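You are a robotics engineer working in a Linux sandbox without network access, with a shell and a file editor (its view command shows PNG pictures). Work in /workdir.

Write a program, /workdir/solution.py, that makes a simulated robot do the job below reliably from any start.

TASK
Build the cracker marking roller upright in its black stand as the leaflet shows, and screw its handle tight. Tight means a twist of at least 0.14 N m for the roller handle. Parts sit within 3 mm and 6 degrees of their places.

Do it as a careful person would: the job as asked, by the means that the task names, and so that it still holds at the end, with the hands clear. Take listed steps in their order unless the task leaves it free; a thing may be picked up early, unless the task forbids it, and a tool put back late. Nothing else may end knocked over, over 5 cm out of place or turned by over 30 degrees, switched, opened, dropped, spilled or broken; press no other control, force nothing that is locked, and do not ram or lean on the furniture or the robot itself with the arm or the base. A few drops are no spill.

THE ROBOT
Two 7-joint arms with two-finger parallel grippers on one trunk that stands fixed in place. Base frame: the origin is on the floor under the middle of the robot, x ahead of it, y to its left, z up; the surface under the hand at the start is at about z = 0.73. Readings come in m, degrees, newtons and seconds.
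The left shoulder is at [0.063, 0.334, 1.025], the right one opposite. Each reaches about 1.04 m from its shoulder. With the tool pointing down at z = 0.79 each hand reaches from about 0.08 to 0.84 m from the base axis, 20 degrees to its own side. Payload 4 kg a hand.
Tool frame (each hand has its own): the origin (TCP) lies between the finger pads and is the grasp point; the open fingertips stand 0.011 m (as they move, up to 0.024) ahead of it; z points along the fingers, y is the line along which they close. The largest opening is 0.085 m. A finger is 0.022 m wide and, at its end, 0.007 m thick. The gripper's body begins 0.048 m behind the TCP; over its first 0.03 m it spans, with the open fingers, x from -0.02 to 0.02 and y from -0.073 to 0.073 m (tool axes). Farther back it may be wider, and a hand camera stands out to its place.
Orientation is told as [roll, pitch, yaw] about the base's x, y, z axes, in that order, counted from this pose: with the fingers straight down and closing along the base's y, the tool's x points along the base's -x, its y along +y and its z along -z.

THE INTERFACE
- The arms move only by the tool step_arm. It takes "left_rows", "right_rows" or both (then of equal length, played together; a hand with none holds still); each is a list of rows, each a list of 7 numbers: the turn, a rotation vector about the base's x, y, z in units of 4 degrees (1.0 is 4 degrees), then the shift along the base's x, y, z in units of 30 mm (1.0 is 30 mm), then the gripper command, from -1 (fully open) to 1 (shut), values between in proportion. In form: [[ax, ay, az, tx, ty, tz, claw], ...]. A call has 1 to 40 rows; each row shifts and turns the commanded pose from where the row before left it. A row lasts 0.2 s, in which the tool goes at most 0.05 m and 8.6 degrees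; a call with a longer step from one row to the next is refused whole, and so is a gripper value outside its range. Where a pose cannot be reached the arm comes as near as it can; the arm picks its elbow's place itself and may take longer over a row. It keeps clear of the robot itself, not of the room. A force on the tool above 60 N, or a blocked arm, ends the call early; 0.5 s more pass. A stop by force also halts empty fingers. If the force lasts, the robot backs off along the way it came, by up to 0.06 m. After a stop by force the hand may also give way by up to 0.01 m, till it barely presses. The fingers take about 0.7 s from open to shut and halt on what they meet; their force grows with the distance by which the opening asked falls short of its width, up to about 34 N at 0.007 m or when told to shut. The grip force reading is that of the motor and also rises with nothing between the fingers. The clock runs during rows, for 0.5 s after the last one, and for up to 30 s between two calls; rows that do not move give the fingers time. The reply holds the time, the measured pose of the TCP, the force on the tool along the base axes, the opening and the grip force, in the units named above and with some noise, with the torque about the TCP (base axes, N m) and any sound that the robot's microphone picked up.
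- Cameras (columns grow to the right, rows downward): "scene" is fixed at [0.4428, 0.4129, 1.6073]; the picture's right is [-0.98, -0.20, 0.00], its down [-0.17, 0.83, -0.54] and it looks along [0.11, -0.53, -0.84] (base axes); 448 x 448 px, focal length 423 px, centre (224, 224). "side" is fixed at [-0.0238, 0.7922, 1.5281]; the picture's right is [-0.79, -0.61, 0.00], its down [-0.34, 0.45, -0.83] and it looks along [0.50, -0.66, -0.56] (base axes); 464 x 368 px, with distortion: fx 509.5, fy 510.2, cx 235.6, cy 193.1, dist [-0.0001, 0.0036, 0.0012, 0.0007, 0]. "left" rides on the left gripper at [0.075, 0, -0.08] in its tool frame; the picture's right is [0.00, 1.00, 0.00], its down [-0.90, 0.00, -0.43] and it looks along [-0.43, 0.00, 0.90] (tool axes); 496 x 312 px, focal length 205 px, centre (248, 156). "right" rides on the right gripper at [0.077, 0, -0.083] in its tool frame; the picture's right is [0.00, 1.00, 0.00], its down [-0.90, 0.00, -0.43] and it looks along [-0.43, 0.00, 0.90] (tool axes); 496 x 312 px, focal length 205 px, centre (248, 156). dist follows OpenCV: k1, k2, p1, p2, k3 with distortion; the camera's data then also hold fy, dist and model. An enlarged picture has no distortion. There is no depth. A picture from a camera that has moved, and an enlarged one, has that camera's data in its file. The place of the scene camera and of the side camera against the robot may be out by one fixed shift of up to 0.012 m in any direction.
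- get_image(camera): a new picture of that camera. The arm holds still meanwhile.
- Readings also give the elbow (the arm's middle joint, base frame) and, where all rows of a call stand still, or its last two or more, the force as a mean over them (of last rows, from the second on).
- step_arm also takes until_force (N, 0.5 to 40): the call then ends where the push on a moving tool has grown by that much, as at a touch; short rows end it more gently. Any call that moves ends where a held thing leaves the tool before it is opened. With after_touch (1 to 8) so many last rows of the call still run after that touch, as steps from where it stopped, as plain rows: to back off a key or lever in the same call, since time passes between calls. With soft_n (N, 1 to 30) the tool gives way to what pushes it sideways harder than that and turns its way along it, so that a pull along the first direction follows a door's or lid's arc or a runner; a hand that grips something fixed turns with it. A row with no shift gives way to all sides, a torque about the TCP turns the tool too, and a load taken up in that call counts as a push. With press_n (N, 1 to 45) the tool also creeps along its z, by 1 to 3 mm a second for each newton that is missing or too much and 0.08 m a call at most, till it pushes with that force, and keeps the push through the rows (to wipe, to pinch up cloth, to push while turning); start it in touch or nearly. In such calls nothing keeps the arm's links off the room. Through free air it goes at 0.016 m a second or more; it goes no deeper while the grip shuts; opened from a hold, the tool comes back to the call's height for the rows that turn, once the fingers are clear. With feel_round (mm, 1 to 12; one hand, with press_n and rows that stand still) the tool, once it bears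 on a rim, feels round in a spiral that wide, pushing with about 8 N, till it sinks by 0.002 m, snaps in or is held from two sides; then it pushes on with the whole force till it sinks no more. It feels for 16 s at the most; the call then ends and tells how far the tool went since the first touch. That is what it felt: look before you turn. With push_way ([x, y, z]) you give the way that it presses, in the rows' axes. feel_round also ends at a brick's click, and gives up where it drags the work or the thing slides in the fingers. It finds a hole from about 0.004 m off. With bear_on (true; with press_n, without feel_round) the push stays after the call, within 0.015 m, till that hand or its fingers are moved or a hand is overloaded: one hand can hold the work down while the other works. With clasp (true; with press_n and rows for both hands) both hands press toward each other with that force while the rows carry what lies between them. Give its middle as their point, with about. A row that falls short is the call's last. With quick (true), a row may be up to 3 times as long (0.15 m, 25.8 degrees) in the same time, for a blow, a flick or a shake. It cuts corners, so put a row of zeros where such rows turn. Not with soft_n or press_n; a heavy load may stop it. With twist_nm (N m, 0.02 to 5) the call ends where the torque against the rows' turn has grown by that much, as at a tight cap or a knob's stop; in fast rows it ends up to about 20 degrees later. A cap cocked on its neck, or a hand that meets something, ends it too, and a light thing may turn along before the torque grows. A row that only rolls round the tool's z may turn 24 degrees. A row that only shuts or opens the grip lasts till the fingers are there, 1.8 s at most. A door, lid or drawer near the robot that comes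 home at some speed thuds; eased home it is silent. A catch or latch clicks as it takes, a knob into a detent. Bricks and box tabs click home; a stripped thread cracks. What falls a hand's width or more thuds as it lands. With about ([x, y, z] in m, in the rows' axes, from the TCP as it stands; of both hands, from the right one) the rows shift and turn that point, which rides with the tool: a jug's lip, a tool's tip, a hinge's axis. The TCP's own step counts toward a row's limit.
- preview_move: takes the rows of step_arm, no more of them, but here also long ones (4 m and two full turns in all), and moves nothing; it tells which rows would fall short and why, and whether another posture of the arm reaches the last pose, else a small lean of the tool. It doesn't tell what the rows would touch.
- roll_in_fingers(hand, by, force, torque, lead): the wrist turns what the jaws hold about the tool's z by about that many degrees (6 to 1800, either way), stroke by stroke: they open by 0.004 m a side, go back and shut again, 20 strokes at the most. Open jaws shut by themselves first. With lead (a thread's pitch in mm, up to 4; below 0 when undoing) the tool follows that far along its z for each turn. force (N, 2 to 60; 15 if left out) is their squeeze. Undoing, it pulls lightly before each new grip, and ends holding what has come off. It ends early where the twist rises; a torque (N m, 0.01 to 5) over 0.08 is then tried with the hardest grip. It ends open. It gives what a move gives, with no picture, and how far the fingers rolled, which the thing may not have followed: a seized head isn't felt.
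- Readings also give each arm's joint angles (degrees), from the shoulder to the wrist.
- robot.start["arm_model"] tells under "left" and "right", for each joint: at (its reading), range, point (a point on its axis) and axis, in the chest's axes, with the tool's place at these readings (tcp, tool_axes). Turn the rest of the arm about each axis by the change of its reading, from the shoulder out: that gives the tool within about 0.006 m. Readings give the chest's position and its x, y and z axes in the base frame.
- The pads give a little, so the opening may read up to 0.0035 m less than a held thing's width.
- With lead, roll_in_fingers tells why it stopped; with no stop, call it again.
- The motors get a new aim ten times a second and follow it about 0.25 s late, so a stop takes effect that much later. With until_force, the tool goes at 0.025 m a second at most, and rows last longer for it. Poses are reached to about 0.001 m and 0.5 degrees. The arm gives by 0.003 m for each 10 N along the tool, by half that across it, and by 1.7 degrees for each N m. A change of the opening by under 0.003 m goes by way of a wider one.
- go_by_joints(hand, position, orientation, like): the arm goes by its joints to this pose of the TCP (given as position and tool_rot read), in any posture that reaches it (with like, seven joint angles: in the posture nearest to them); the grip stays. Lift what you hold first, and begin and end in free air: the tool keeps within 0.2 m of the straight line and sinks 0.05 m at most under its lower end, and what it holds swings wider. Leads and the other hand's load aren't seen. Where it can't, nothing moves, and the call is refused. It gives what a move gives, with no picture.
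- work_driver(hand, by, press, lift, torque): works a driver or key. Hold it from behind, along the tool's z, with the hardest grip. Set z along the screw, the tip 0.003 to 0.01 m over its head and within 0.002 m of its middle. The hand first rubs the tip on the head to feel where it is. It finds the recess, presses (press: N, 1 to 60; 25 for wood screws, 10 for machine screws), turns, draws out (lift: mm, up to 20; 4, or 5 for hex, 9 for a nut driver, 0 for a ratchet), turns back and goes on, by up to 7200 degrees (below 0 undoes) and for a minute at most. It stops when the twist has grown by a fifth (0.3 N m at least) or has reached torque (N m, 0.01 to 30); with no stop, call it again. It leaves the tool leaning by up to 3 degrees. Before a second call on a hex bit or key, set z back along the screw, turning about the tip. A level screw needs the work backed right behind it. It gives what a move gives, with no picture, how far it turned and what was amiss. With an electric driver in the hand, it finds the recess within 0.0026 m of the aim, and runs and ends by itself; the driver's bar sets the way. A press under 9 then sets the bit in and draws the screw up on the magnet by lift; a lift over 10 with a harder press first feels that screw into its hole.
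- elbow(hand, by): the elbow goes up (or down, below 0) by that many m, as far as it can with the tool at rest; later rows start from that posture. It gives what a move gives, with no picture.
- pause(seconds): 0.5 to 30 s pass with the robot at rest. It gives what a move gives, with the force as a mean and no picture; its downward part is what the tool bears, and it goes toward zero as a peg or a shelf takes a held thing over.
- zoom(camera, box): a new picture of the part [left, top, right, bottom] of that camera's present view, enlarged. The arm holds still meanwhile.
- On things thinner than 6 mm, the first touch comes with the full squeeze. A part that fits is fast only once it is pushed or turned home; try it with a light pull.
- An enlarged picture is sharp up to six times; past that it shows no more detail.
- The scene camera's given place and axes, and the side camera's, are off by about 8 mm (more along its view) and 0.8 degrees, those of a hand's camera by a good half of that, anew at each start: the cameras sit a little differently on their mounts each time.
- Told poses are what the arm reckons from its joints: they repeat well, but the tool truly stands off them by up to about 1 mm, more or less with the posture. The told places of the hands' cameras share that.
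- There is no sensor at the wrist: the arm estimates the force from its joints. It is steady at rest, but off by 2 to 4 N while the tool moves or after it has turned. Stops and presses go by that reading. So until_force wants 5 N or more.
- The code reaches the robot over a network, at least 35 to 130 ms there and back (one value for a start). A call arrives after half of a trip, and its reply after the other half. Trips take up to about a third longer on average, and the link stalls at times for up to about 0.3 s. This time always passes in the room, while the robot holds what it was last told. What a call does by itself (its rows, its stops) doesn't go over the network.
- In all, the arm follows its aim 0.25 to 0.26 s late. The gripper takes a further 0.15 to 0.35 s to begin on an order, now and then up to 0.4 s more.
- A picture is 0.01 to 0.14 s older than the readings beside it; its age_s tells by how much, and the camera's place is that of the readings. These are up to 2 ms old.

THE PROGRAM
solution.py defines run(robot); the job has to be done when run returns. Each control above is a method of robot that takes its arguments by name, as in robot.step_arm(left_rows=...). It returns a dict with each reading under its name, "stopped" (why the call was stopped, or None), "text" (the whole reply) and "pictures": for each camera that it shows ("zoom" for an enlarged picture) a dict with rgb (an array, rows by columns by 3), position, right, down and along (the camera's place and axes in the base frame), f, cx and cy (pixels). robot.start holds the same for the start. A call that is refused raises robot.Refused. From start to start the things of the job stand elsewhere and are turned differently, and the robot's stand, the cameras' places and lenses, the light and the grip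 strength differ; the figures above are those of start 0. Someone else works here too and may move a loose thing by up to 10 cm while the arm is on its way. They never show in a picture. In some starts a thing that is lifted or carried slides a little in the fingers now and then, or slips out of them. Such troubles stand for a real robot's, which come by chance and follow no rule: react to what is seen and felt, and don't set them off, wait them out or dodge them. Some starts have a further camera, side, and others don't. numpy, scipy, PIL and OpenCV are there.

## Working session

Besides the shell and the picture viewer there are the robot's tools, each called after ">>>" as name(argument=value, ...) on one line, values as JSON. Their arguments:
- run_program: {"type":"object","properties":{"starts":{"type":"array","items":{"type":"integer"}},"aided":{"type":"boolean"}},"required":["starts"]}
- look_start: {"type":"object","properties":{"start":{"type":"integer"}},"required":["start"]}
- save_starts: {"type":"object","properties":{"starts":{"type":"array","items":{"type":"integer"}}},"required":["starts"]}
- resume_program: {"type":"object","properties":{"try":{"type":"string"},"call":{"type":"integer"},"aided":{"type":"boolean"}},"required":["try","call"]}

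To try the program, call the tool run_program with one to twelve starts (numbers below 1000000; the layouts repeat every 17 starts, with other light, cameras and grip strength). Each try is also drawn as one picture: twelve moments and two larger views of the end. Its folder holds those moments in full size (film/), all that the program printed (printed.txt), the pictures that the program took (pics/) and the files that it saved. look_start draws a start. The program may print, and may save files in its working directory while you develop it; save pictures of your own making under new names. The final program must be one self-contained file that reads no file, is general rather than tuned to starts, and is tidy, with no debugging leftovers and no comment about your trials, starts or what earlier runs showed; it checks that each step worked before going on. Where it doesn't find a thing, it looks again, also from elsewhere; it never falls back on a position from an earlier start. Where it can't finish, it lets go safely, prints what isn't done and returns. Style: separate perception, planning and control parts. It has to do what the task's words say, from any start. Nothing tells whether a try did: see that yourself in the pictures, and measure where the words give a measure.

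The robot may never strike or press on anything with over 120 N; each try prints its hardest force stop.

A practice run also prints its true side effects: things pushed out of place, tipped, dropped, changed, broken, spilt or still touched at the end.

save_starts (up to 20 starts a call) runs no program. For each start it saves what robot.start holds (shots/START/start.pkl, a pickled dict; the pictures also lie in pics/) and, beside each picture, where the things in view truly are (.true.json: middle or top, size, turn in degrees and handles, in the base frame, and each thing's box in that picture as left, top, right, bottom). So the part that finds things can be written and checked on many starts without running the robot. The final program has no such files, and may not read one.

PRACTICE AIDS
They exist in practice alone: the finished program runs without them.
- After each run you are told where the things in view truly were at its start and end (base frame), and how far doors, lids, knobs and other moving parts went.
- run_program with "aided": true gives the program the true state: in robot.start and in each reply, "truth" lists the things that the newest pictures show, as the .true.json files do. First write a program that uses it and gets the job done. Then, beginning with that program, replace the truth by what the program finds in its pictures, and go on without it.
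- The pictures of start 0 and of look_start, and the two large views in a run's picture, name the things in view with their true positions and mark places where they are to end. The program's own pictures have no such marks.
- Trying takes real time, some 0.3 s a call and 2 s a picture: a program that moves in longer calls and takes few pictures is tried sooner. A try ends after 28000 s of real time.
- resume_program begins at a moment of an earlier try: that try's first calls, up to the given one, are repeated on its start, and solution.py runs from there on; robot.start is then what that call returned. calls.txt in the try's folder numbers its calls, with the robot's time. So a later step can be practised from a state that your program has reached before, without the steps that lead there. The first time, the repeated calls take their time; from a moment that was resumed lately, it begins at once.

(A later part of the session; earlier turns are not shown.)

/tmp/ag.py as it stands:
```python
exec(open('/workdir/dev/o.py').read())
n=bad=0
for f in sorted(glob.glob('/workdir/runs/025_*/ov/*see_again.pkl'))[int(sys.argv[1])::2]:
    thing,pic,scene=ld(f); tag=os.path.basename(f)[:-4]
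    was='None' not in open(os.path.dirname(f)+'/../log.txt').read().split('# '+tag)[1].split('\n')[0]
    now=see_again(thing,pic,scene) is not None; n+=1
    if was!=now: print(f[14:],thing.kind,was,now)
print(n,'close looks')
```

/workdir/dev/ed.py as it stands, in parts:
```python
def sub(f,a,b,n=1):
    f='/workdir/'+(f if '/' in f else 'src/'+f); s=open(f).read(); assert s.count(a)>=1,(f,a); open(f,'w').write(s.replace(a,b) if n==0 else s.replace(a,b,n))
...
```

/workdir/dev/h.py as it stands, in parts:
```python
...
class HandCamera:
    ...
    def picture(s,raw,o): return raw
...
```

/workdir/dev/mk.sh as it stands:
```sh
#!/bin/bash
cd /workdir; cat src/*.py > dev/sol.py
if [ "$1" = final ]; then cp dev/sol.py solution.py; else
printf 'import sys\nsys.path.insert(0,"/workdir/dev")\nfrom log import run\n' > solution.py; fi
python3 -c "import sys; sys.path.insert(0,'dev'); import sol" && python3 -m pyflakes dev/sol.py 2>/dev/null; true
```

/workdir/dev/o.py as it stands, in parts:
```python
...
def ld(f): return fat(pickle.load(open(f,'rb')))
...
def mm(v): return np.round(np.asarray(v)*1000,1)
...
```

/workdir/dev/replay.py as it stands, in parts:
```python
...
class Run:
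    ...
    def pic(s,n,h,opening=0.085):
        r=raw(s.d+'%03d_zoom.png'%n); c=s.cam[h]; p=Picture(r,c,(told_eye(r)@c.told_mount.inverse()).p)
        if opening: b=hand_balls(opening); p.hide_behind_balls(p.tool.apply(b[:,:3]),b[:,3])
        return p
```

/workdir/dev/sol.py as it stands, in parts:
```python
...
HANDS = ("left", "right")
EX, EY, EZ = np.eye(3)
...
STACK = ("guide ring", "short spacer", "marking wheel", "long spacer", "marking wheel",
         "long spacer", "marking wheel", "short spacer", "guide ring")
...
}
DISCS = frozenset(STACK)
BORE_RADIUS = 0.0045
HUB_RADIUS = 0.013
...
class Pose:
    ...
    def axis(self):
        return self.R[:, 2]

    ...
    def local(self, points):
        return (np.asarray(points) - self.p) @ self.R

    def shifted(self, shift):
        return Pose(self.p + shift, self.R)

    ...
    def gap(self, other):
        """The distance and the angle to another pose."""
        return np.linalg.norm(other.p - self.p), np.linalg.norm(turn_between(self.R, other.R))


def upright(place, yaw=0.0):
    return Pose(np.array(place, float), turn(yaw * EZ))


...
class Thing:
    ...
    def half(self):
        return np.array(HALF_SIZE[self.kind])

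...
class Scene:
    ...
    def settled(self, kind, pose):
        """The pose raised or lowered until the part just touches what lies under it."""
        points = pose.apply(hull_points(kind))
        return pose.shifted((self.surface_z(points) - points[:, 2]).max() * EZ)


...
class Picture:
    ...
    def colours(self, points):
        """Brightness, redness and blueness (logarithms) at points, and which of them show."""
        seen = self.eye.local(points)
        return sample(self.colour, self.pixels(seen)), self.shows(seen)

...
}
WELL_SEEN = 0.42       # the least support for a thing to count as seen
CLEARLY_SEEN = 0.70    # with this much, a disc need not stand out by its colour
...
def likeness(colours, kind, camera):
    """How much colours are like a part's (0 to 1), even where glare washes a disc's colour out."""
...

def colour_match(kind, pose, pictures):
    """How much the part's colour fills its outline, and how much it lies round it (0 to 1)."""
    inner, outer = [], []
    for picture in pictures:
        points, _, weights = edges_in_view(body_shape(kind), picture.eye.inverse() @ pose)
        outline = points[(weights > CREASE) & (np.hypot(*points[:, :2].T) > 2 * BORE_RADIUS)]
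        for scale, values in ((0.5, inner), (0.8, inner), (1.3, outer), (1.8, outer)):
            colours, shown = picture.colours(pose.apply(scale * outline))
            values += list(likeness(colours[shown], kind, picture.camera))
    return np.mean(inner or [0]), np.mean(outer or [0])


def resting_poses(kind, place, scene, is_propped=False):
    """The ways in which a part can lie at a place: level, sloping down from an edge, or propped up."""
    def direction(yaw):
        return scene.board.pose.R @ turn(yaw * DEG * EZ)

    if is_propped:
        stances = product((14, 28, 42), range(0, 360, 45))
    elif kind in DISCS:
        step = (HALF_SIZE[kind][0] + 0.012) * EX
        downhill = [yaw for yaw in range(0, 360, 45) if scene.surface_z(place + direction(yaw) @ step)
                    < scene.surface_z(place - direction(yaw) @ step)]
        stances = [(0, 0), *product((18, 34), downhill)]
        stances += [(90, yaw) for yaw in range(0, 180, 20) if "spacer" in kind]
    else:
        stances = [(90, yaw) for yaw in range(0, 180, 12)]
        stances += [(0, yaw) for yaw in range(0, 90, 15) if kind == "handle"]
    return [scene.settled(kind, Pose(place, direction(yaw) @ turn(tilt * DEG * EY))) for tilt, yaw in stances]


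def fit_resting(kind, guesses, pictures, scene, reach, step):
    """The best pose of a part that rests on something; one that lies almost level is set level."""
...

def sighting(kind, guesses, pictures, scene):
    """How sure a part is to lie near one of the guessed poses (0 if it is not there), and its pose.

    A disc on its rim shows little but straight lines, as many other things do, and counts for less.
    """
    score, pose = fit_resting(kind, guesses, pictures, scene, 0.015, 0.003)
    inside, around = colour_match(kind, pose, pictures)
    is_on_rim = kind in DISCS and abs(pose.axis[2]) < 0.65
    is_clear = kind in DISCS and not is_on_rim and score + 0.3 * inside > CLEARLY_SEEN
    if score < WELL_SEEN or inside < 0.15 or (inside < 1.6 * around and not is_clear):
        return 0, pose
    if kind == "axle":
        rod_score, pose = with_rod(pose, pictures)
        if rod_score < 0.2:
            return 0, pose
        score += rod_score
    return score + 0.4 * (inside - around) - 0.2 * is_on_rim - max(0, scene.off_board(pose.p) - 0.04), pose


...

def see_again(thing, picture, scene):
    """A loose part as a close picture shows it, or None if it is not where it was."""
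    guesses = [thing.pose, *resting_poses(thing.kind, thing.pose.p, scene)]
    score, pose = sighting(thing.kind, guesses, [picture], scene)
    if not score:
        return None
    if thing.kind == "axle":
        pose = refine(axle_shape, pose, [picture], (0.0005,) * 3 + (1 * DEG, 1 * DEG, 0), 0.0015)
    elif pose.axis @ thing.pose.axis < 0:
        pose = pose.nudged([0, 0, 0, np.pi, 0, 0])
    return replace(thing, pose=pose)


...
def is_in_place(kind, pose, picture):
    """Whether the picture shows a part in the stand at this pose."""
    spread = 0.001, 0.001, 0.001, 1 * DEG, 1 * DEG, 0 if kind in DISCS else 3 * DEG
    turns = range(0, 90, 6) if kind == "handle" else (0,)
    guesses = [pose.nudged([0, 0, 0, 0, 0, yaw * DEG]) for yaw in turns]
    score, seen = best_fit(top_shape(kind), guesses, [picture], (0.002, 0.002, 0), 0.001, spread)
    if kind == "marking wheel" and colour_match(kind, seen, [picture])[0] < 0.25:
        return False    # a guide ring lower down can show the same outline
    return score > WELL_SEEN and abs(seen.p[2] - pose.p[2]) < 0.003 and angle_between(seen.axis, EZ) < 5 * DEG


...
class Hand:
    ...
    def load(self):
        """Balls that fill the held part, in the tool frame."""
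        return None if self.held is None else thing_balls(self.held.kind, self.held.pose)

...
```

```bash
cd /workdir && cat > /tmp/e.py <<'E'
exec(open('/workdir/dev/ed.py').read())
f='src/11_find.py'
sub(f,'''WELL_SEEN = 0.42 ''','''SHADES = 0, 0.5, 1     # how much darker a thing may be under a hand that is close above it
WELL_SEEN = 0.42 ''')
sub(f,'''def colour_match(kind, pose, pictures):
    """How much the part's colour fills its outline, and how much it lies round it (0 to 1)."""''',
'''def colour_match(kind, pose, pictures, shade):
    """How much the part's colour in that shade fills its outline, and how much it lies round it (0 to 1)."""''')
sub(f,'likeness(colours[shown], kind, picture.camera))','likeness(colours[shown] + shade * EX, kind, picture.camera))')
sub(f,'def sighting(kind, guesses, pictures, scene):','def sighting(kind, guesses, pictures, scene, shades=(0,)):')
sub(f,'''    inside, around = colour_match(kind, pose, pictures)
    is_on_rim = kind in DISCS and abs(pose.axis[2]) < 0.65
    is_clear = kind in DISCS and not is_on_rim and score + 0.3 * inside > CLEARLY_SEEN
    if score < WELL_SEEN or inside < 0.15 or (inside < 1.6 * around and not is_clear):
        return 0, pose
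''','''    is_on_rim = kind in DISCS and abs(pose.axis[2]) < 0.65
    contrasts = []
    for inside, around in (colour_match(kind, pose, pictures, shade) for shade in shades):
        is_clear = kind in DISCS and not is_on_rim and score + 0.3 * inside > CLEARLY_SEEN
        if inside > 0.15 and (inside > 1.6 * around or is_clear):
            contrasts.append(inside - around)
    if score < WELL_SEEN or not contrasts:
        return 0, pose
''')
sub(f,'0.4 * (inside - around) - 0.2','0.4 * max(contrasts) - 0.2')
f='src/12_close.py'
sub(f,'sighting(thing.kind, guesses, [picture], scene)','sighting(thing.kind, guesses, [picture], scene, SHADES)')
sub(f,'''    if kind == "marking wheel" and colour_match(kind, seen, [picture])[0] < 0.25:
''','''    if kind == "marking wheel" and all(colour_match(kind, seen, [picture], s)[0] < 0.25 for s in SHADES):
''')
E
python3 /tmp/e.py && cat src/*.py > dev/sol.py && grep -n "colour_match" src/*.py && awk 'length>110{print FILENAME": "FNR}' src/*.py; cat > /tmp/r.py <<'E'
exec(open('/workdir/dev/replay.py').read())
for run,st,ns,pl in (('029_start4007',4007,(201,226,270,295,320),[0.345,-0.223,0.751]),('029_start9017',9017,(229,254,279),[0.739,-0.203,0.748])):
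  R=Run(run,pickle.load(open('/workdir/shots/%d/start.pkl'%st,'rb')))
  sc=R.scene
  for n in ns:
   for h in HANDS:
    p=R.pic(n,h,0.055)
    th=Thing('long spacer',upright(pl))
    s=see_again(th,p,sc)
    print(n,h,s and (s.pose.p,s.pose.axis),s and [np.round(colour_match(th.kind,s.pose,[p],k),2) for k in SHADES])
E
python3 /tmp/r.py; (python3 /tmp/ag.py 0 & python3 /tmp/ag.py 1; wait)
```

```text
src/11_find.py:148:def colour_match(kind, pose, pictures, shade):
src/11_find.py:215:    for inside, around in (colour_match(kind, pose, pictures, shade) for shade in shades):
src/12_close.py:134:    if kind == "marking wheel" and all(colour_match(kind, seen, [picture], s)[0] < 0.25 for s in SHADES):
201 left (array([ 0.3448, -0.2228,  0.751 ]), array([-0.,  0.,  1.])) [array([0.04, 0.  ], dtype=float32), array([0.38, 0.  ], dtype=float32), array([0.78, 0.01], dtype=float32)]
201 right (array([ 0.3539, -0.2164,  0.7524]), array([-0.0278, -0.2482,  0.9683])) [array([0.06, 0.  ], dtype=float32), array([0.35, 0.01], dtype=float32), array([0.52, 0.03], dtype=float32)]
226 left (array([ 0.3448, -0.2228,  0.751 ]), array([-0.,  0.,  1.])) [array([0.07, 0.  ], dtype=float32), array([0.49, 0.01], dtype=float32), array([0.75, 0.02], dtype=float32)]
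226 right (array([ 0.3545, -0.2209,  0.751 ]), array([-0.,  0.,  1.])) [array([0.08, 0.  ], dtype=float32), array([0.4 , 0.02], dtype=float32), array([0.51, 0.03], dtype=float32)]
270 left (array([ 0.3447, -0.2228,  0.751 ]), array([-0.,  0.,  1.])) [array([0.04, 0.  ], dtype=float32), array([0.36, 0.  ], dtype=float32), array([0.74, 0.02], dtype=float32)]
270 right (array([ 0.3546, -0.2209,  0.751 ]), array([ 0., -0.,  1.])) [array([0.05, 0.  ], dtype=float32), array([0.31, 0.01], dtype=float32), array([0.49, 0.03], dtype=float32)]
295 left (array([ 0.345 , -0.2228,  0.751 ]), array([-0.,  0.,  1.])) [array([0.06, 0.  ], dtype=float32), array([0.46, 0.01], dtype=float32), array([0.77, 0.02], dtype=float32)]
295 right (array([ 0.3548, -0.2208,  0.751 ]), array([-0.,  0.,  1.])) [array([0.07, 0.  ], dtype=float32), array([0.39, 0.02], dtype=float32), array([0.53, 0.03], dtype=float32)]
320 left (array([ 0.3449, -0.2229,  0.751 ]), array([ 0., -0.,  1.])) [array([0.05, 0.  ], dtype=float32), array([0.4 , 0.01], dtype=float32), array([0.75, 0.02], dtype=float32)]
320 right (array([ 0.3546, -0.221 ,  0.751 ]), array([-0.,  0.,  1.])) [array([0.06, 0.  ], dtype=float32), array([0.35, 0.01], dtype=float32), array([0.52, 0.03], dtype=float32)]
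229 left (array([ 0.7324, -0.2097,  0.7426]), array([0.4476, 0.0433, 0.8932])) [array([0.03, 0.01], dtype=float32), array([0.26, 0.04], dtype=float32), array([0.69, 0.06], dtype=float32)]
229 right (array([ 0.7397, -0.2052,  0.7487]), array([0.4536, 0.0383, 0.8904])) [array([0.12, 0.07], dtype=float32), array([0.49, 0.13], dtype=float32), array([0.69, 0.15], dtype=float32)]
254 left (array([ 0.732 , -0.2101,  0.7428]), array([0.4523, 0.0497, 0.8905])) [array([0.05, 0.01], dtype=float32), array([0.34, 0.04], dtype=float32), array([0.75, 0.06], dtype=float32)]
254 right (array([ 0.7394, -0.2056,  0.7489]), array([0.4503, 0.0435, 0.8918])) [array([0.16, 0.07], dtype=float32), array([0.58, 0.14], dtype=float32), array([0.68, 0.15], dtype=float32)]
279 left (array([ 0.7318, -0.2096,  0.7428]), array([0.459 , 0.0287, 0.8879])) [array([0.06, 0.01], dtype=float32), array([0.37, 0.04], dtype=float32), array([0.72, 0.06], dtype=float32)]
279 right (array([ 0.7394, -0.2053,  0.749 ]), array([0.4568, 0.024 , 0.8892])) [array([0.19, 0.07], dtype=float32), array([0.59, 0.14], dtype=float32), array([0.67, 0.15], dtype=float32)]
67 close looks
67 close looks
```

```bash
cd /workdir && cat > /tmp/cl.py <<'E'
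exec(open('/workdir/dev/o.py').read())
from collections import Counter
C=Counter()
fs=sorted(glob.glob('/workdir/runs/025_*/ov/*see_again.pkl'))[int(sys.argv[1])::2]
rng=np.random.default_rng(2)
for f in fs:
    thing,pic,scene=ld(f)
    def ev(tag,kind,pose):
        g=[pose,*resting_poses(kind,pose.p,scene)]
        a=sighting(kind,g,[pic],scene); b=sighting(kind,g,[pic],scene,SHADES)
        C[(tag,kind,bool(a[0]),bool(b[0]))]+=1
        if bool(a[0])!=bool(b[0]): print(tag,kind,f[14:],round(float(b[0]),2),b[1].axis,mm(b[1].p-thing.pose.p))
    for k in range(2):
        a=rng.uniform(0,6.28); d=2*thing.half[0]+0.012 if thing.kind in DISCS else 0.05
        ev('moved',thing.kind,scene.settled(thing.kind,thing.pose.shifted(d*np.array([np.cos(a),np.sin(a),0]))))
    other={'long spacer':'short spacer','short spacer':'long spacer','guide ring':'marking wheel','marking wheel':'guide ring'}.get(thing.kind)
    if other: ev('wrong',other,scene.settled(other,thing.pose))
for k in sorted(C): print(k,C[k])
E
(python3 /tmp/cl.py 0 > /tmp/a0 & python3 /tmp/cl.py 1 > /tmp/a1; wait); cat /tmp/a0 /tmp/a1
```

```text
moved short spacer 025_start12/ov/011_see_again.pkl 0.79 [-0.7102  0.6857 -0.1597] [  1.9 -54.7  11.2]
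moved long spacer 025_start36/ov/032_see_again.pkl 0.47 [-0.1015  0.9947  0.0152] [ 33.  -50.    5.8]
moved short spacer 025_start50/ov/011_see_again.pkl 0.3 [ 0.9103  0.4139 -0.    ] [-53.4   7.1  11. ]
('moved', 'axle', False, False) 7
('moved', 'axle', True, True) 3
('moved', 'guide ring', False, False) 20
('moved', 'handle', False, False) 16
('moved', 'long spacer', False, False) 33
('moved', 'long spacer', False, True) 1
('moved', 'marking wheel', False, False) 24
('moved', 'short spacer', False, False) 25
('moved', 'short spacer', False, True) 2
('moved', 'short spacer', True, True) 3
('wrong', 'guide ring', False, False) 12
('wrong', 'long spacer', False, False) 15
('wrong', 'marking wheel', False, False) 10
('wrong', 'short spacer', False, False) 5
('wrong', 'short spacer', True, True) 12
wrong long spacer 025_start4/ov/011_see_again.pkl 0.75 [-0.0091 -0.3251  0.9456] [ 0.7 -0.8 -4.3]
wrong long spacer 025_start9/ov/011_see_again.pkl 0.82 [-0.3482  0.0344  0.9368] [ 0.2  0.  -1.8]
wrong long spacer 025_start9/ov/047_see_again.pkl 0.83 [-0.0526 -0.048   0.9975] [ 0.7  0.6 -2.5]
('moved', 'axle', False, False) 13
('moved', 'axle', True, True) 3
('moved', 'guide ring', False, False) 22
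('moved', 'handle', False, False) 10
('moved', 'long spacer', False, False) 18
('moved', 'marking wheel', False, False) 44
('moved', 'short spacer', False, False) 23
('moved', 'short spacer', True, True) 1
('wrong', 'guide ring', False, False) 22
('wrong', 'long spacer', False, False) 9
('wrong', 'long spacer', False, True) 3
('wrong', 'marking wheel', False, False) 11
('wrong', 'short spacer', False, False) 2
('wrong', 'short spacer', True, True) 7
```

```bash
cd /workdir && cat > /tmp/cl.py <<'E'
exec(open('/workdir/dev/o.py').read())
fs=sorted(glob.glob('/workdir/runs/02[0-5]_*/ov/*see_again.pkl'))[int(sys.argv[1])::2]
rows=[]
for f in fs:
    try:
        thing,pic,scene=ld(f)
        g=[thing.pose,*resting_poses(thing.kind,thing.pose.p,scene)]
        s,pose=sighting(thing.kind,g,[pic],scene,SHADES)
    except Exception as e: continue
    own=oth=0
    if 'spacer' in thing.kind:
        o='short spacer' if 'long' in thing.kind else 'long spacer'
        own,oth=(max(colour_match(k,pose,[pic],sh)[0] for sh in SHADES) for k in (thing.kind,o))
    rows.append((f[14:],thing.kind,float(s),float(own),float(oth),float(abs(pose.axis[2]))))
pickle.dump(rows,open('/tmp/cl%s.pkl'%sys.argv[1],'wb'))
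E
(python3 /tmp/cl.py 0 & python3 /tmp/cl.py 1; wait); python3 - <<'E'
import pickle,numpy as np
R=pickle.load(open('/tmp/cl0.pkl','rb'))+pickle.load(open('/tmp/cl1.pkl','rb'))
print(len(R))
for r in sorted(R,key=lambda r:r[2])[:22]: print(r[0],r[1],np.round(r[2:],2))
print()
for k in ('short spacer','long spacer'):
  for r in sorted([r for r in R if r[1]==k and r[2]>0],key=lambda r:r[3]/r[4])[:5]: print(r[0],r[1],np.round(r[2:],2))
E
```

```text
353
025_start34/ov/042_see_again.pkl long spacer [0.   0.21 0.17 0.  ]
025_start34/ov/040_see_again.pkl long spacer [0.   0.16 0.01 0.  ]
025_start34/ov/054_see_again.pkl long spacer [0.   0.34 0.01 0.76]
021_start19/ov/034_see_again.pkl marking wheel [0.9 0.  0.  1. ]
022_start19/ov/051_see_again.pkl marking wheel [0.91 0.   0.   1.  ]
022_start19/ov/041_see_again.pkl marking wheel [0.91 0.   0.   0.88]
021_start19/ov/002_see_again.pkl marking wheel [0.92 0.   0.   1.  ]
025_start36/ov/027_see_again.pkl marking wheel [0.93 0.   0.   0.89]
021_start19/ov/037_see_again.pkl marking wheel [0.93 0.   0.   1.  ]
022_start1/ov/044_see_again.pkl short spacer [0.94 0.6  0.09 0.95]
021_start19/ov/039_see_again.pkl marking wheel [0.94 0.   0.   1.  ]
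021_start19/ov/028_see_again.pkl marking wheel [0.94 0.   0.   1.  ]
021_start19/ov/043_see_again.pkl marking wheel [0.94 0.   0.   1.  ]
021_start19/ov/052_see_again.pkl marking wheel [0.95 0.   0.   1.  ]
025_start36/ov/037_see_again.pkl marking wheel [0.95 0.   0.   1.  ]
021_start19/ov/045_see_again.pkl marking wheel [0.95 0.   0.   1.  ]
021_start19/ov/026_see_again.pkl marking wheel [0.95 0.   0.   1.  ]
021_start19/ov/017_see_again.pkl marking wheel [0.95 0.   0.   1.  ]
025_start34/ov/032_see_again.pkl marking wheel [0.95 0.   0.   1.  ]
021_start19/ov/021_see_again.pkl marking wheel [0.95 0.   0.   1.  ]
021_start19/ov/047_see_again.pkl marking wheel [0.95 0.   0.   1.  ]
021_start19/ov/078_see_again.pkl marking wheel [0.95 0.   0.   1.  ]

025_start4/ov/011_see_again.pkl short spacer [1.07 0.86 0.21 0.94]
022_start11/ov/042_see_again.pkl short spacer [1.16 0.93 0.22 0.86]
022_start14/ov/012_see_again.pkl short spacer [1.12 0.67 0.15 1.  ]
022_start8/ov/012_see_again.pkl short spacer [1.1  0.85 0.18 1.  ]
025_start9/ov/047_see_again.pkl short spacer [1.1  0.83 0.17 1.  ]
025_start34/ov/027_see_again.pkl long spacer [1.13 0.61 0.38 1.  ]
022_start0/ov/032_see_again.pkl long spacer [1.17 0.81 0.43 1.  ]
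025_start13/ov/037_see_again.pkl long spacer [0.98 0.49 0.25 1.  ]
025_start9/ov/027_see_again.pkl long spacer [1.1  0.72 0.34 1.  ]
025_start9/ov/037_see_again.pkl long spacer [1.19 0.85 0.39 0.92]
```

```bash
cd /workdir && cat > /tmp/e.py <<'E'
exec(open('/workdir/dev/ed.py').read())
f='src/12_close.py'
sub(f,'''def see_again(thing, picture, scene):
''','''def colour_fit(kind, pose, picture):
    """How much a part's colour fills its outline in a close picture, in whatever shade it lies."""
    return max(colour_match(kind, pose, [picture], shade)[0] for shade in SHADES)


def see_again(thing, picture, scene):
''')
sub(f,'''    if not score:
        return None
''','''    if score < 0.55:
        return None
    if thing.kind in SPACERS:
        fits = {kind: colour_fit(kind, pose, picture) for kind in SPACERS}
        if max(fits.values()) > 1.5 * fits[thing.kind]:
            return None
''')
sub(f,'''all(colour_match(kind, seen, [picture], s)[0] < 0.25 for s in SHADES):''','colour_fit(kind, seen, picture) < 0.25:')
sub('src/00_head.py','DISCS = frozenset(STACK)\n','DISCS, SPACERS = frozenset(STACK), ("short spacer", "long spacer")\n')
sub('src/11_find.py','if "spacer" in kind]','if kind in SPACERS]')
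E
python3 /tmp/e.py && grep -n '"spacer"' src/*.py; cat src/*.py > dev/sol.py; awk 'length>110{print FILENAME": "FNR}' src/*.py; python3 /tmp/r.py | cut -c1-80
cat > /tmp/cl.py <<'E'
exec(open('/workdir/dev/o.py').read())
from collections import Counter
C=Counter()
fs=sorted(glob.glob('/workdir/runs/025_*/ov/*see_again.pkl'))[int(sys.argv[1])::2]
rng=np.random.default_rng(2)
for f in fs:
    thing,pic,scene=ld(f)
    def ev(tag,kind,pose): C[(tag,kind,see_again(Thing(kind,pose),pic,scene) is not None)]+=1
    ev('true',thing.kind,thing.pose)
    for k in range(2):
        a=rng.uniform(0,6.28); d=2*thing.half[0]+0.012 if thing.kind in DISCS else 0.05
        ev('moved',thing.kind,scene.settled(thing.kind,thing.pose.shifted(d*np.array([np.cos(a),np.sin(a),0]))))
    other={'long spacer':'short spacer','short spacer':'long spacer'}.get(thing.kind)
    if other: ev('wrong',other,scene.settled(other,thing.pose))
pickle.dump(C,open('/tmp/cl%s.pkl'%sys.argv[1],'wb'))
E
(python3 /tmp/cl.py 0 & python3 /tmp/cl.py 1; wait); python3 - <<'E'
import pickle
C=pickle.load(open('/tmp/cl0.pkl','rb'))+pickle.load(open('/tmp/cl1.pkl','rb'))
for k in sorted(C): print(k,C[k])
E
```

```text
201 left (array([ 0.3448, -0.2228,  0.751 ]), array([-0.,  0.,  1.])) [array([0.
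201 right (array([ 0.3539, -0.2164,  0.7524]), array([-0.0278, -0.2482,  0.9683]
226 left (array([ 0.3448, -0.2228,  0.751 ]), array([-0.,  0.,  1.])) [array([0.
226 right (array([ 0.3545, -0.2209,  0.751 ]), array([-0.,  0.,  1.])) [array([0
270 left (array([ 0.3447, -0.2228,  0.751 ]), array([-0.,  0.,  1.])) [array([0.
270 right (array([ 0.3546, -0.2209,  0.751 ]), array([ 0., -0.,  1.])) [array([0
295 left (array([ 0.345 , -0.2228,  0.751 ]), array([-0.,  0.,  1.])) [array([0.
295 right (array([ 0.3548, -0.2208,  0.751 ]), array([-0.,  0.,  1.])) [array([0
320 left (array([ 0.3449, -0.2229,  0.751 ]), array([ 0., -0.,  1.])) [array([0.
320 right (array([ 0.3546, -0.221 ,  0.751 ]), array([-0.,  0.,  1.])) [array([0
229 left (array([ 0.7324, -0.2097,  0.7426]), array([0.4476, 0.0433, 0.8932])) [
229 right (array([ 0.7397, -0.2052,  0.7487]), array([0.4536, 0.0383, 0.8904])) 
254 left (array([ 0.732 , -0.2101,  0.7428]), array([0.4523, 0.0497, 0.8905])) [
254 right (array([ 0.7394, -0.2056,  0.7489]), array([0.4503, 0.0435, 0.8918])) 
279 left (array([ 0.7318, -0.2096,  0.7428]), array([0.459 , 0.0287, 0.8879])) [
279 right (array([ 0.7394, -0.2053,  0.749 ]), array([0.4568, 0.024 , 0.8892])) 
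('moved', 'axle', False) 20
('moved', 'axle', True) 6
('moved', 'guide ring', False) 42
('moved', 'handle', False) 26
('moved', 'long spacer', False) 52
('moved', 'marking wheel', False) 68
('moved', 'short spacer', False) 53
('moved', 'short spacer', True) 1
('true', 'axle', True) 13
('true', 'guide ring', True) 21
('true', 'handle', True) 13
('true', 'long spacer', False) 3
('true', 'long spacer', True) 23
('true', 'marking wheel', True) 34
('true', 'short spacer', True) 27
('wrong', 'long spacer', False) 27
('wrong', 'short spacer', False) 26
```

```bash
cd /workdir && cat > /tmp/cl.py <<'E'
exec(open('/workdir/dev/o.py').read())
fs=sorted(glob.glob('/workdir/runs/025_*/ov/*see_again.pkl'))
rng=np.random.default_rng(int(sys.argv[1]))
for f in fs:
    thing,pic,scene=ld(f)
    if thing.kind in DISCS: continue
    true=see_again(thing,pic,scene)
    g=[thing.pose,*resting_poses(thing.kind,thing.pose.p,scene)]
    s0,p0=fit_resting(thing.kind,g,[pic],scene,0.015,0.003)
    for d in (0.02,0.03,0.04,0.05):
        a=rng.uniform(0,6.28); po=thing.pose.shifted(d*np.array([np.cos(a),np.sin(a),0]))
        s=see_again(Thing(thing.kind,po),pic,scene)
        if s and s.pose.gap(true.pose)[0]>0.003:
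            g=[po,*resting_poses(thing.kind,po.p,scene)]
            sc,p=fit_resting(thing.kind,g,[pic],scene,0.015,0.003)
            print(f[14:],thing.kind,d,mm(true.pose.local(s.pose.p)),round(float(s.pose.axis@true.pose.axis),2),'support %.2f true %.2f'%(sc,s0),'sure %.2f'%sighting(thing.kind,g,[pic],scene,SHADES)[0])
E
(python3 /tmp/cl.py 0 > /tmp/a0 & python3 /tmp/cl.py 1 > /tmp/a1; wait); cat /tmp/a0 /tmp/a1
```

```text
025_start12/ov/002_see_again.pkl axle 0.03 [ -0.1   0.  -17.6] 1.0 support 0.67 true 0.84 sure 1.34
025_start34/ov/002_see_again.pkl axle 0.04 [  0.1   0.  -19.9] 1.0 support 0.67 true 0.83 sure 1.29
025_start36/ov/002_see_again.pkl axle 0.02 [ -0.2   0.  -15.4] 1.0 support 0.71 true 0.97 sure 1.55
025_start36/ov/003_see_again.pkl axle 0.04 [ -0.2   0.  -19.2] 1.0 support 0.64 true 0.89 sure 1.31
025_start36/ov/003_see_again.pkl axle 0.05 [ -0.2   0.  -24.2] 1.0 support 0.52 true 0.89 sure 1.14
025_start36/ov/052_see_again.pkl handle 0.04 [-17.9  -2.7 -18. ] 0.0 support 0.43 true 0.96 sure 0.68
025_start37/ov/002_see_again.pkl axle 0.03 [ 0.2  0.  10.6] 1.0 support 0.61 true 0.85 sure 1.27
025_start37/ov/002_see_again.pkl axle 0.05 [ -0.3  -0.  -22.4] 1.0 support 0.62 true 0.85 sure 1.33
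025_start4/ov/002_see_again.pkl axle 0.03 [ -0.2   0.  -15.2] 1.0 support 0.69 true 0.86 sure 1.43
025_start41/ov/002_see_again.pkl axle 0.05 [ -0.1  -0.  -27.8] 1.0 support 0.47 true 0.86 sure 1.08
025_start41/ov/052_see_again.pkl handle 0.03 [ 0.  -0.1 20.2] 1.0 support 0.61 true 0.84 sure 0.82
025_start41/ov/056_see_again.pkl handle 0.03 [ -0.   -0.  -31.9] 1.0 support 0.45 true 0.97 sure 0.64
025_start41/ov/056_see_again.pkl handle 0.04 [ -0.   -0.  -31.9] 1.0 support 0.45 true 0.97 sure 0.64
025_start44/ov/003_see_again.pkl axle 0.04 [  0.1   0.  -18.9] 1.0 support 0.65 true 0.83 sure 1.33
025_start6/ov/002_see_again.pkl axle 0.03 [-0.1 -0.   9.7] 1.0 support 0.61 true 0.86 sure 1.28
025_start9/ov/057_see_again.pkl handle 0.03 [-0.2  9.2 -0. ] 1.0 support 0.49 true 0.96 sure 0.74
025_start34/ov/002_see_again.pkl axle 0.04 [  0.1   0.  -19.9] 1.0 support 0.67 true 0.83 sure 1.30
025_start34/ov/002_see_again.pkl axle 0.05 [  0.2   0.  -27. ] 1.0 support 0.58 true 0.83 sure 1.15
025_start36/ov/002_see_again.pkl axle 0.03 [ -0.2   0.  -18.1] 1.0 support 0.73 true 0.97 sure 1.48
025_start36/ov/003_see_again.pkl axle 0.04 [ 0.   0.1 21.7] 1.0 support 0.46 true 0.89 sure 0.93
025_start37/ov/002_see_again.pkl axle 0.03 [ 0.2  0.  10.6] 1.0 support 0.61 true 0.85 sure 1.27
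025_start37/ov/053_see_again.pkl handle 0.03 [-0.3 12.1 -0.6] 0.99 support 0.72 true 0.94 sure 0.89
025_start4/ov/002_see_again.pkl axle 0.05 [ -0.2   0.1 -24.2] 1.0 support 0.52 true 0.86 sure 1.21
025_start4/ov/051_see_again.pkl handle 0.03 [-14.5  -0.5   0. ] 1.0 support 0.45 true 0.92 sure 0.65
025_start41/ov/002_see_again.pkl axle 0.04 [ 0.  -0.  15.9] 1.0 support 0.47 true 0.86 sure 0.99
025_start41/ov/054_see_again.pkl handle 0.05 [  0.3   0.  -30.9] 1.0 support 0.57 true 0.87 sure 0.68
025_start41/ov/056_see_again.pkl handle 0.04 [ 0.   0.2 25.3] 1.0 support 0.52 true 0.97 sure 0.70
025_start44/ov/003_see_again.pkl axle 0.03 [ 0.1  0.1 -8.9] 1.0 support 0.68 true 0.83 sure 1.45
025_start44/ov/003_see_again.pkl axle 0.04 [  0.1   0.1 -20.8] 1.0 support 0.62 true 0.83 sure 1.32
025_start50/ov/002_see_again.pkl axle 0.03 [ -0.1  -0.  -12.5] 1.0 support 0.70 true 0.82 sure 1.50
025_start50/ov/002_see_again.pkl axle 0.05 [ -0.3   0.1 -26.3] 1.0 support 0.56 true 0.82 sure 1.21
025_start6/ov/002_see_again.pkl axle 0.03 [  0.   0. -16.] 1.0 support 0.71 true 0.86 sure 1.43
```

```bash
cd /workdir && cat > /tmp/e.py <<'E'
exec(open('/workdir/dev/ed.py').read())
f='src/12_close.py'
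sub(f,'''    """A loose part as a close picture shows it, or None if it is not where it was."""
    guesses = [thing.pose, *resting_poses(thing.kind, thing.pose.p, scene)]
    score, pose = sighting(thing.kind, guesses, [picture], scene, SHADES)
    if score < 0.55:
        return None
''','''    """A loose part as a close picture shows it, or None if it is not about where it was.

    The search follows a part that has been pushed a little, so as not to settle on a piece of it.
    """
    pose = thing.pose
    for _ in range(4):
        guesses = [pose, *resting_poses(thing.kind, pose.p, scene)]
        score, pose = sighting(thing.kind, guesses, [picture], scene, SHADES)
        has_settled = pose.gap(guesses[0])[0] < 0.005
        if has_settled:
            break
    if score < 0.55 or not has_settled:
        return None
''')
E
python3 /tmp/e.py; cat src/*.py > dev/sol.py; (python3 /tmp/cl.py 0 > /tmp/a0 & python3 /tmp/cl.py 1 > /tmp/a1; wait); cat /tmp/a0 /tmp/a1
```

```text
025_start44/ov/055_see_again.pkl handle 0.05 [-13.1  24.8 -20.5] 0.1 support 0.35 true 0.95 sure 0.00
025_start41/ov/054_see_again.pkl handle 0.05 [  0.    0.3 -28.6] 1.0 support 0.57 true 0.87 sure 0.68
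```

```bash
cd /workdir && python3 - <<'E'
exec(open('/workdir/dev/ed.py').read())
sub('src/12_close.py','    if score < 0.55 or not has_settled:','    if not has_settled or score < (0.55 if thing.kind in DISCS else 0.75):')
E
cat src/*.py > dev/sol.py; cat > /tmp/c2.py <<'E'
exec(open('/workdir/dev/o.py').read())
fs=sorted(glob.glob('/workdir/runs/02[0-5]_*/ov/*see_again.pkl'))[int(sys.argv[1])::2]
log=[]
old=sol.sighting
def spy(*a): 
    r=old(*a); log.append((round(float(r[0]),2),round(1000*float(r[1].gap(a[1][0])[0]),1))); return r
sol.sighting=spy
n=0
for f in fs:
    thing,pic,scene=ld(f); log.clear()
    try: s=see_again(thing,pic,scene)
    except AttributeError as e: continue
    n+=1
    if s is None or len(log)>1: print(f[14:],thing.kind,s is not None,log)
print(n)
E
(python3 /tmp/c2.py 0 > /tmp/a0 & python3 /tmp/c2.py 1 > /tmp/a1; wait); cat /tmp/a0 /tmp/a1
```

```text
022_start0/ov/054_see_again.pkl handle True [(1.11, 5.5), (1.11, 0.0)]
025_start34/ov/042_see_again.pkl long spacer False [(0.0, 25.8), (0.0, 2.1)]
177
025_start34/ov/040_see_again.pkl long spacer False [(0.0, 20.3), (0.0, 17.9), (0.0, 3.4)]
025_start34/ov/054_see_again.pkl long spacer False [(0.0, 14.2), (0.0, 2.2)]
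176
```

```bash
cd /workdir && dev/mk.sh final && rm -rf /tmp/src_030 && cp -r src /tmp/src_030 && awk 'length>110{print FILENAME": "FNR}' solution.py; python3 -m pyflakes solution.py 2>/dev/null; python3 dev/fake.py 0 3 12 2>&1 | tail -3; wc -l solution.py
```

```text
3 0 11 OK r70:4 l56:1 l30:1 l30:1 l30:1 r30:2 l30:1 r20:1 r10:1 r30:1 r15:2 43s
12 0 11 OK l70:2 l56:1 r30:1 l30:1 l30:1 l30:1 l20:2 r50:2 r10:2 r10:2 r0:2 46s
2280 solution.py
```

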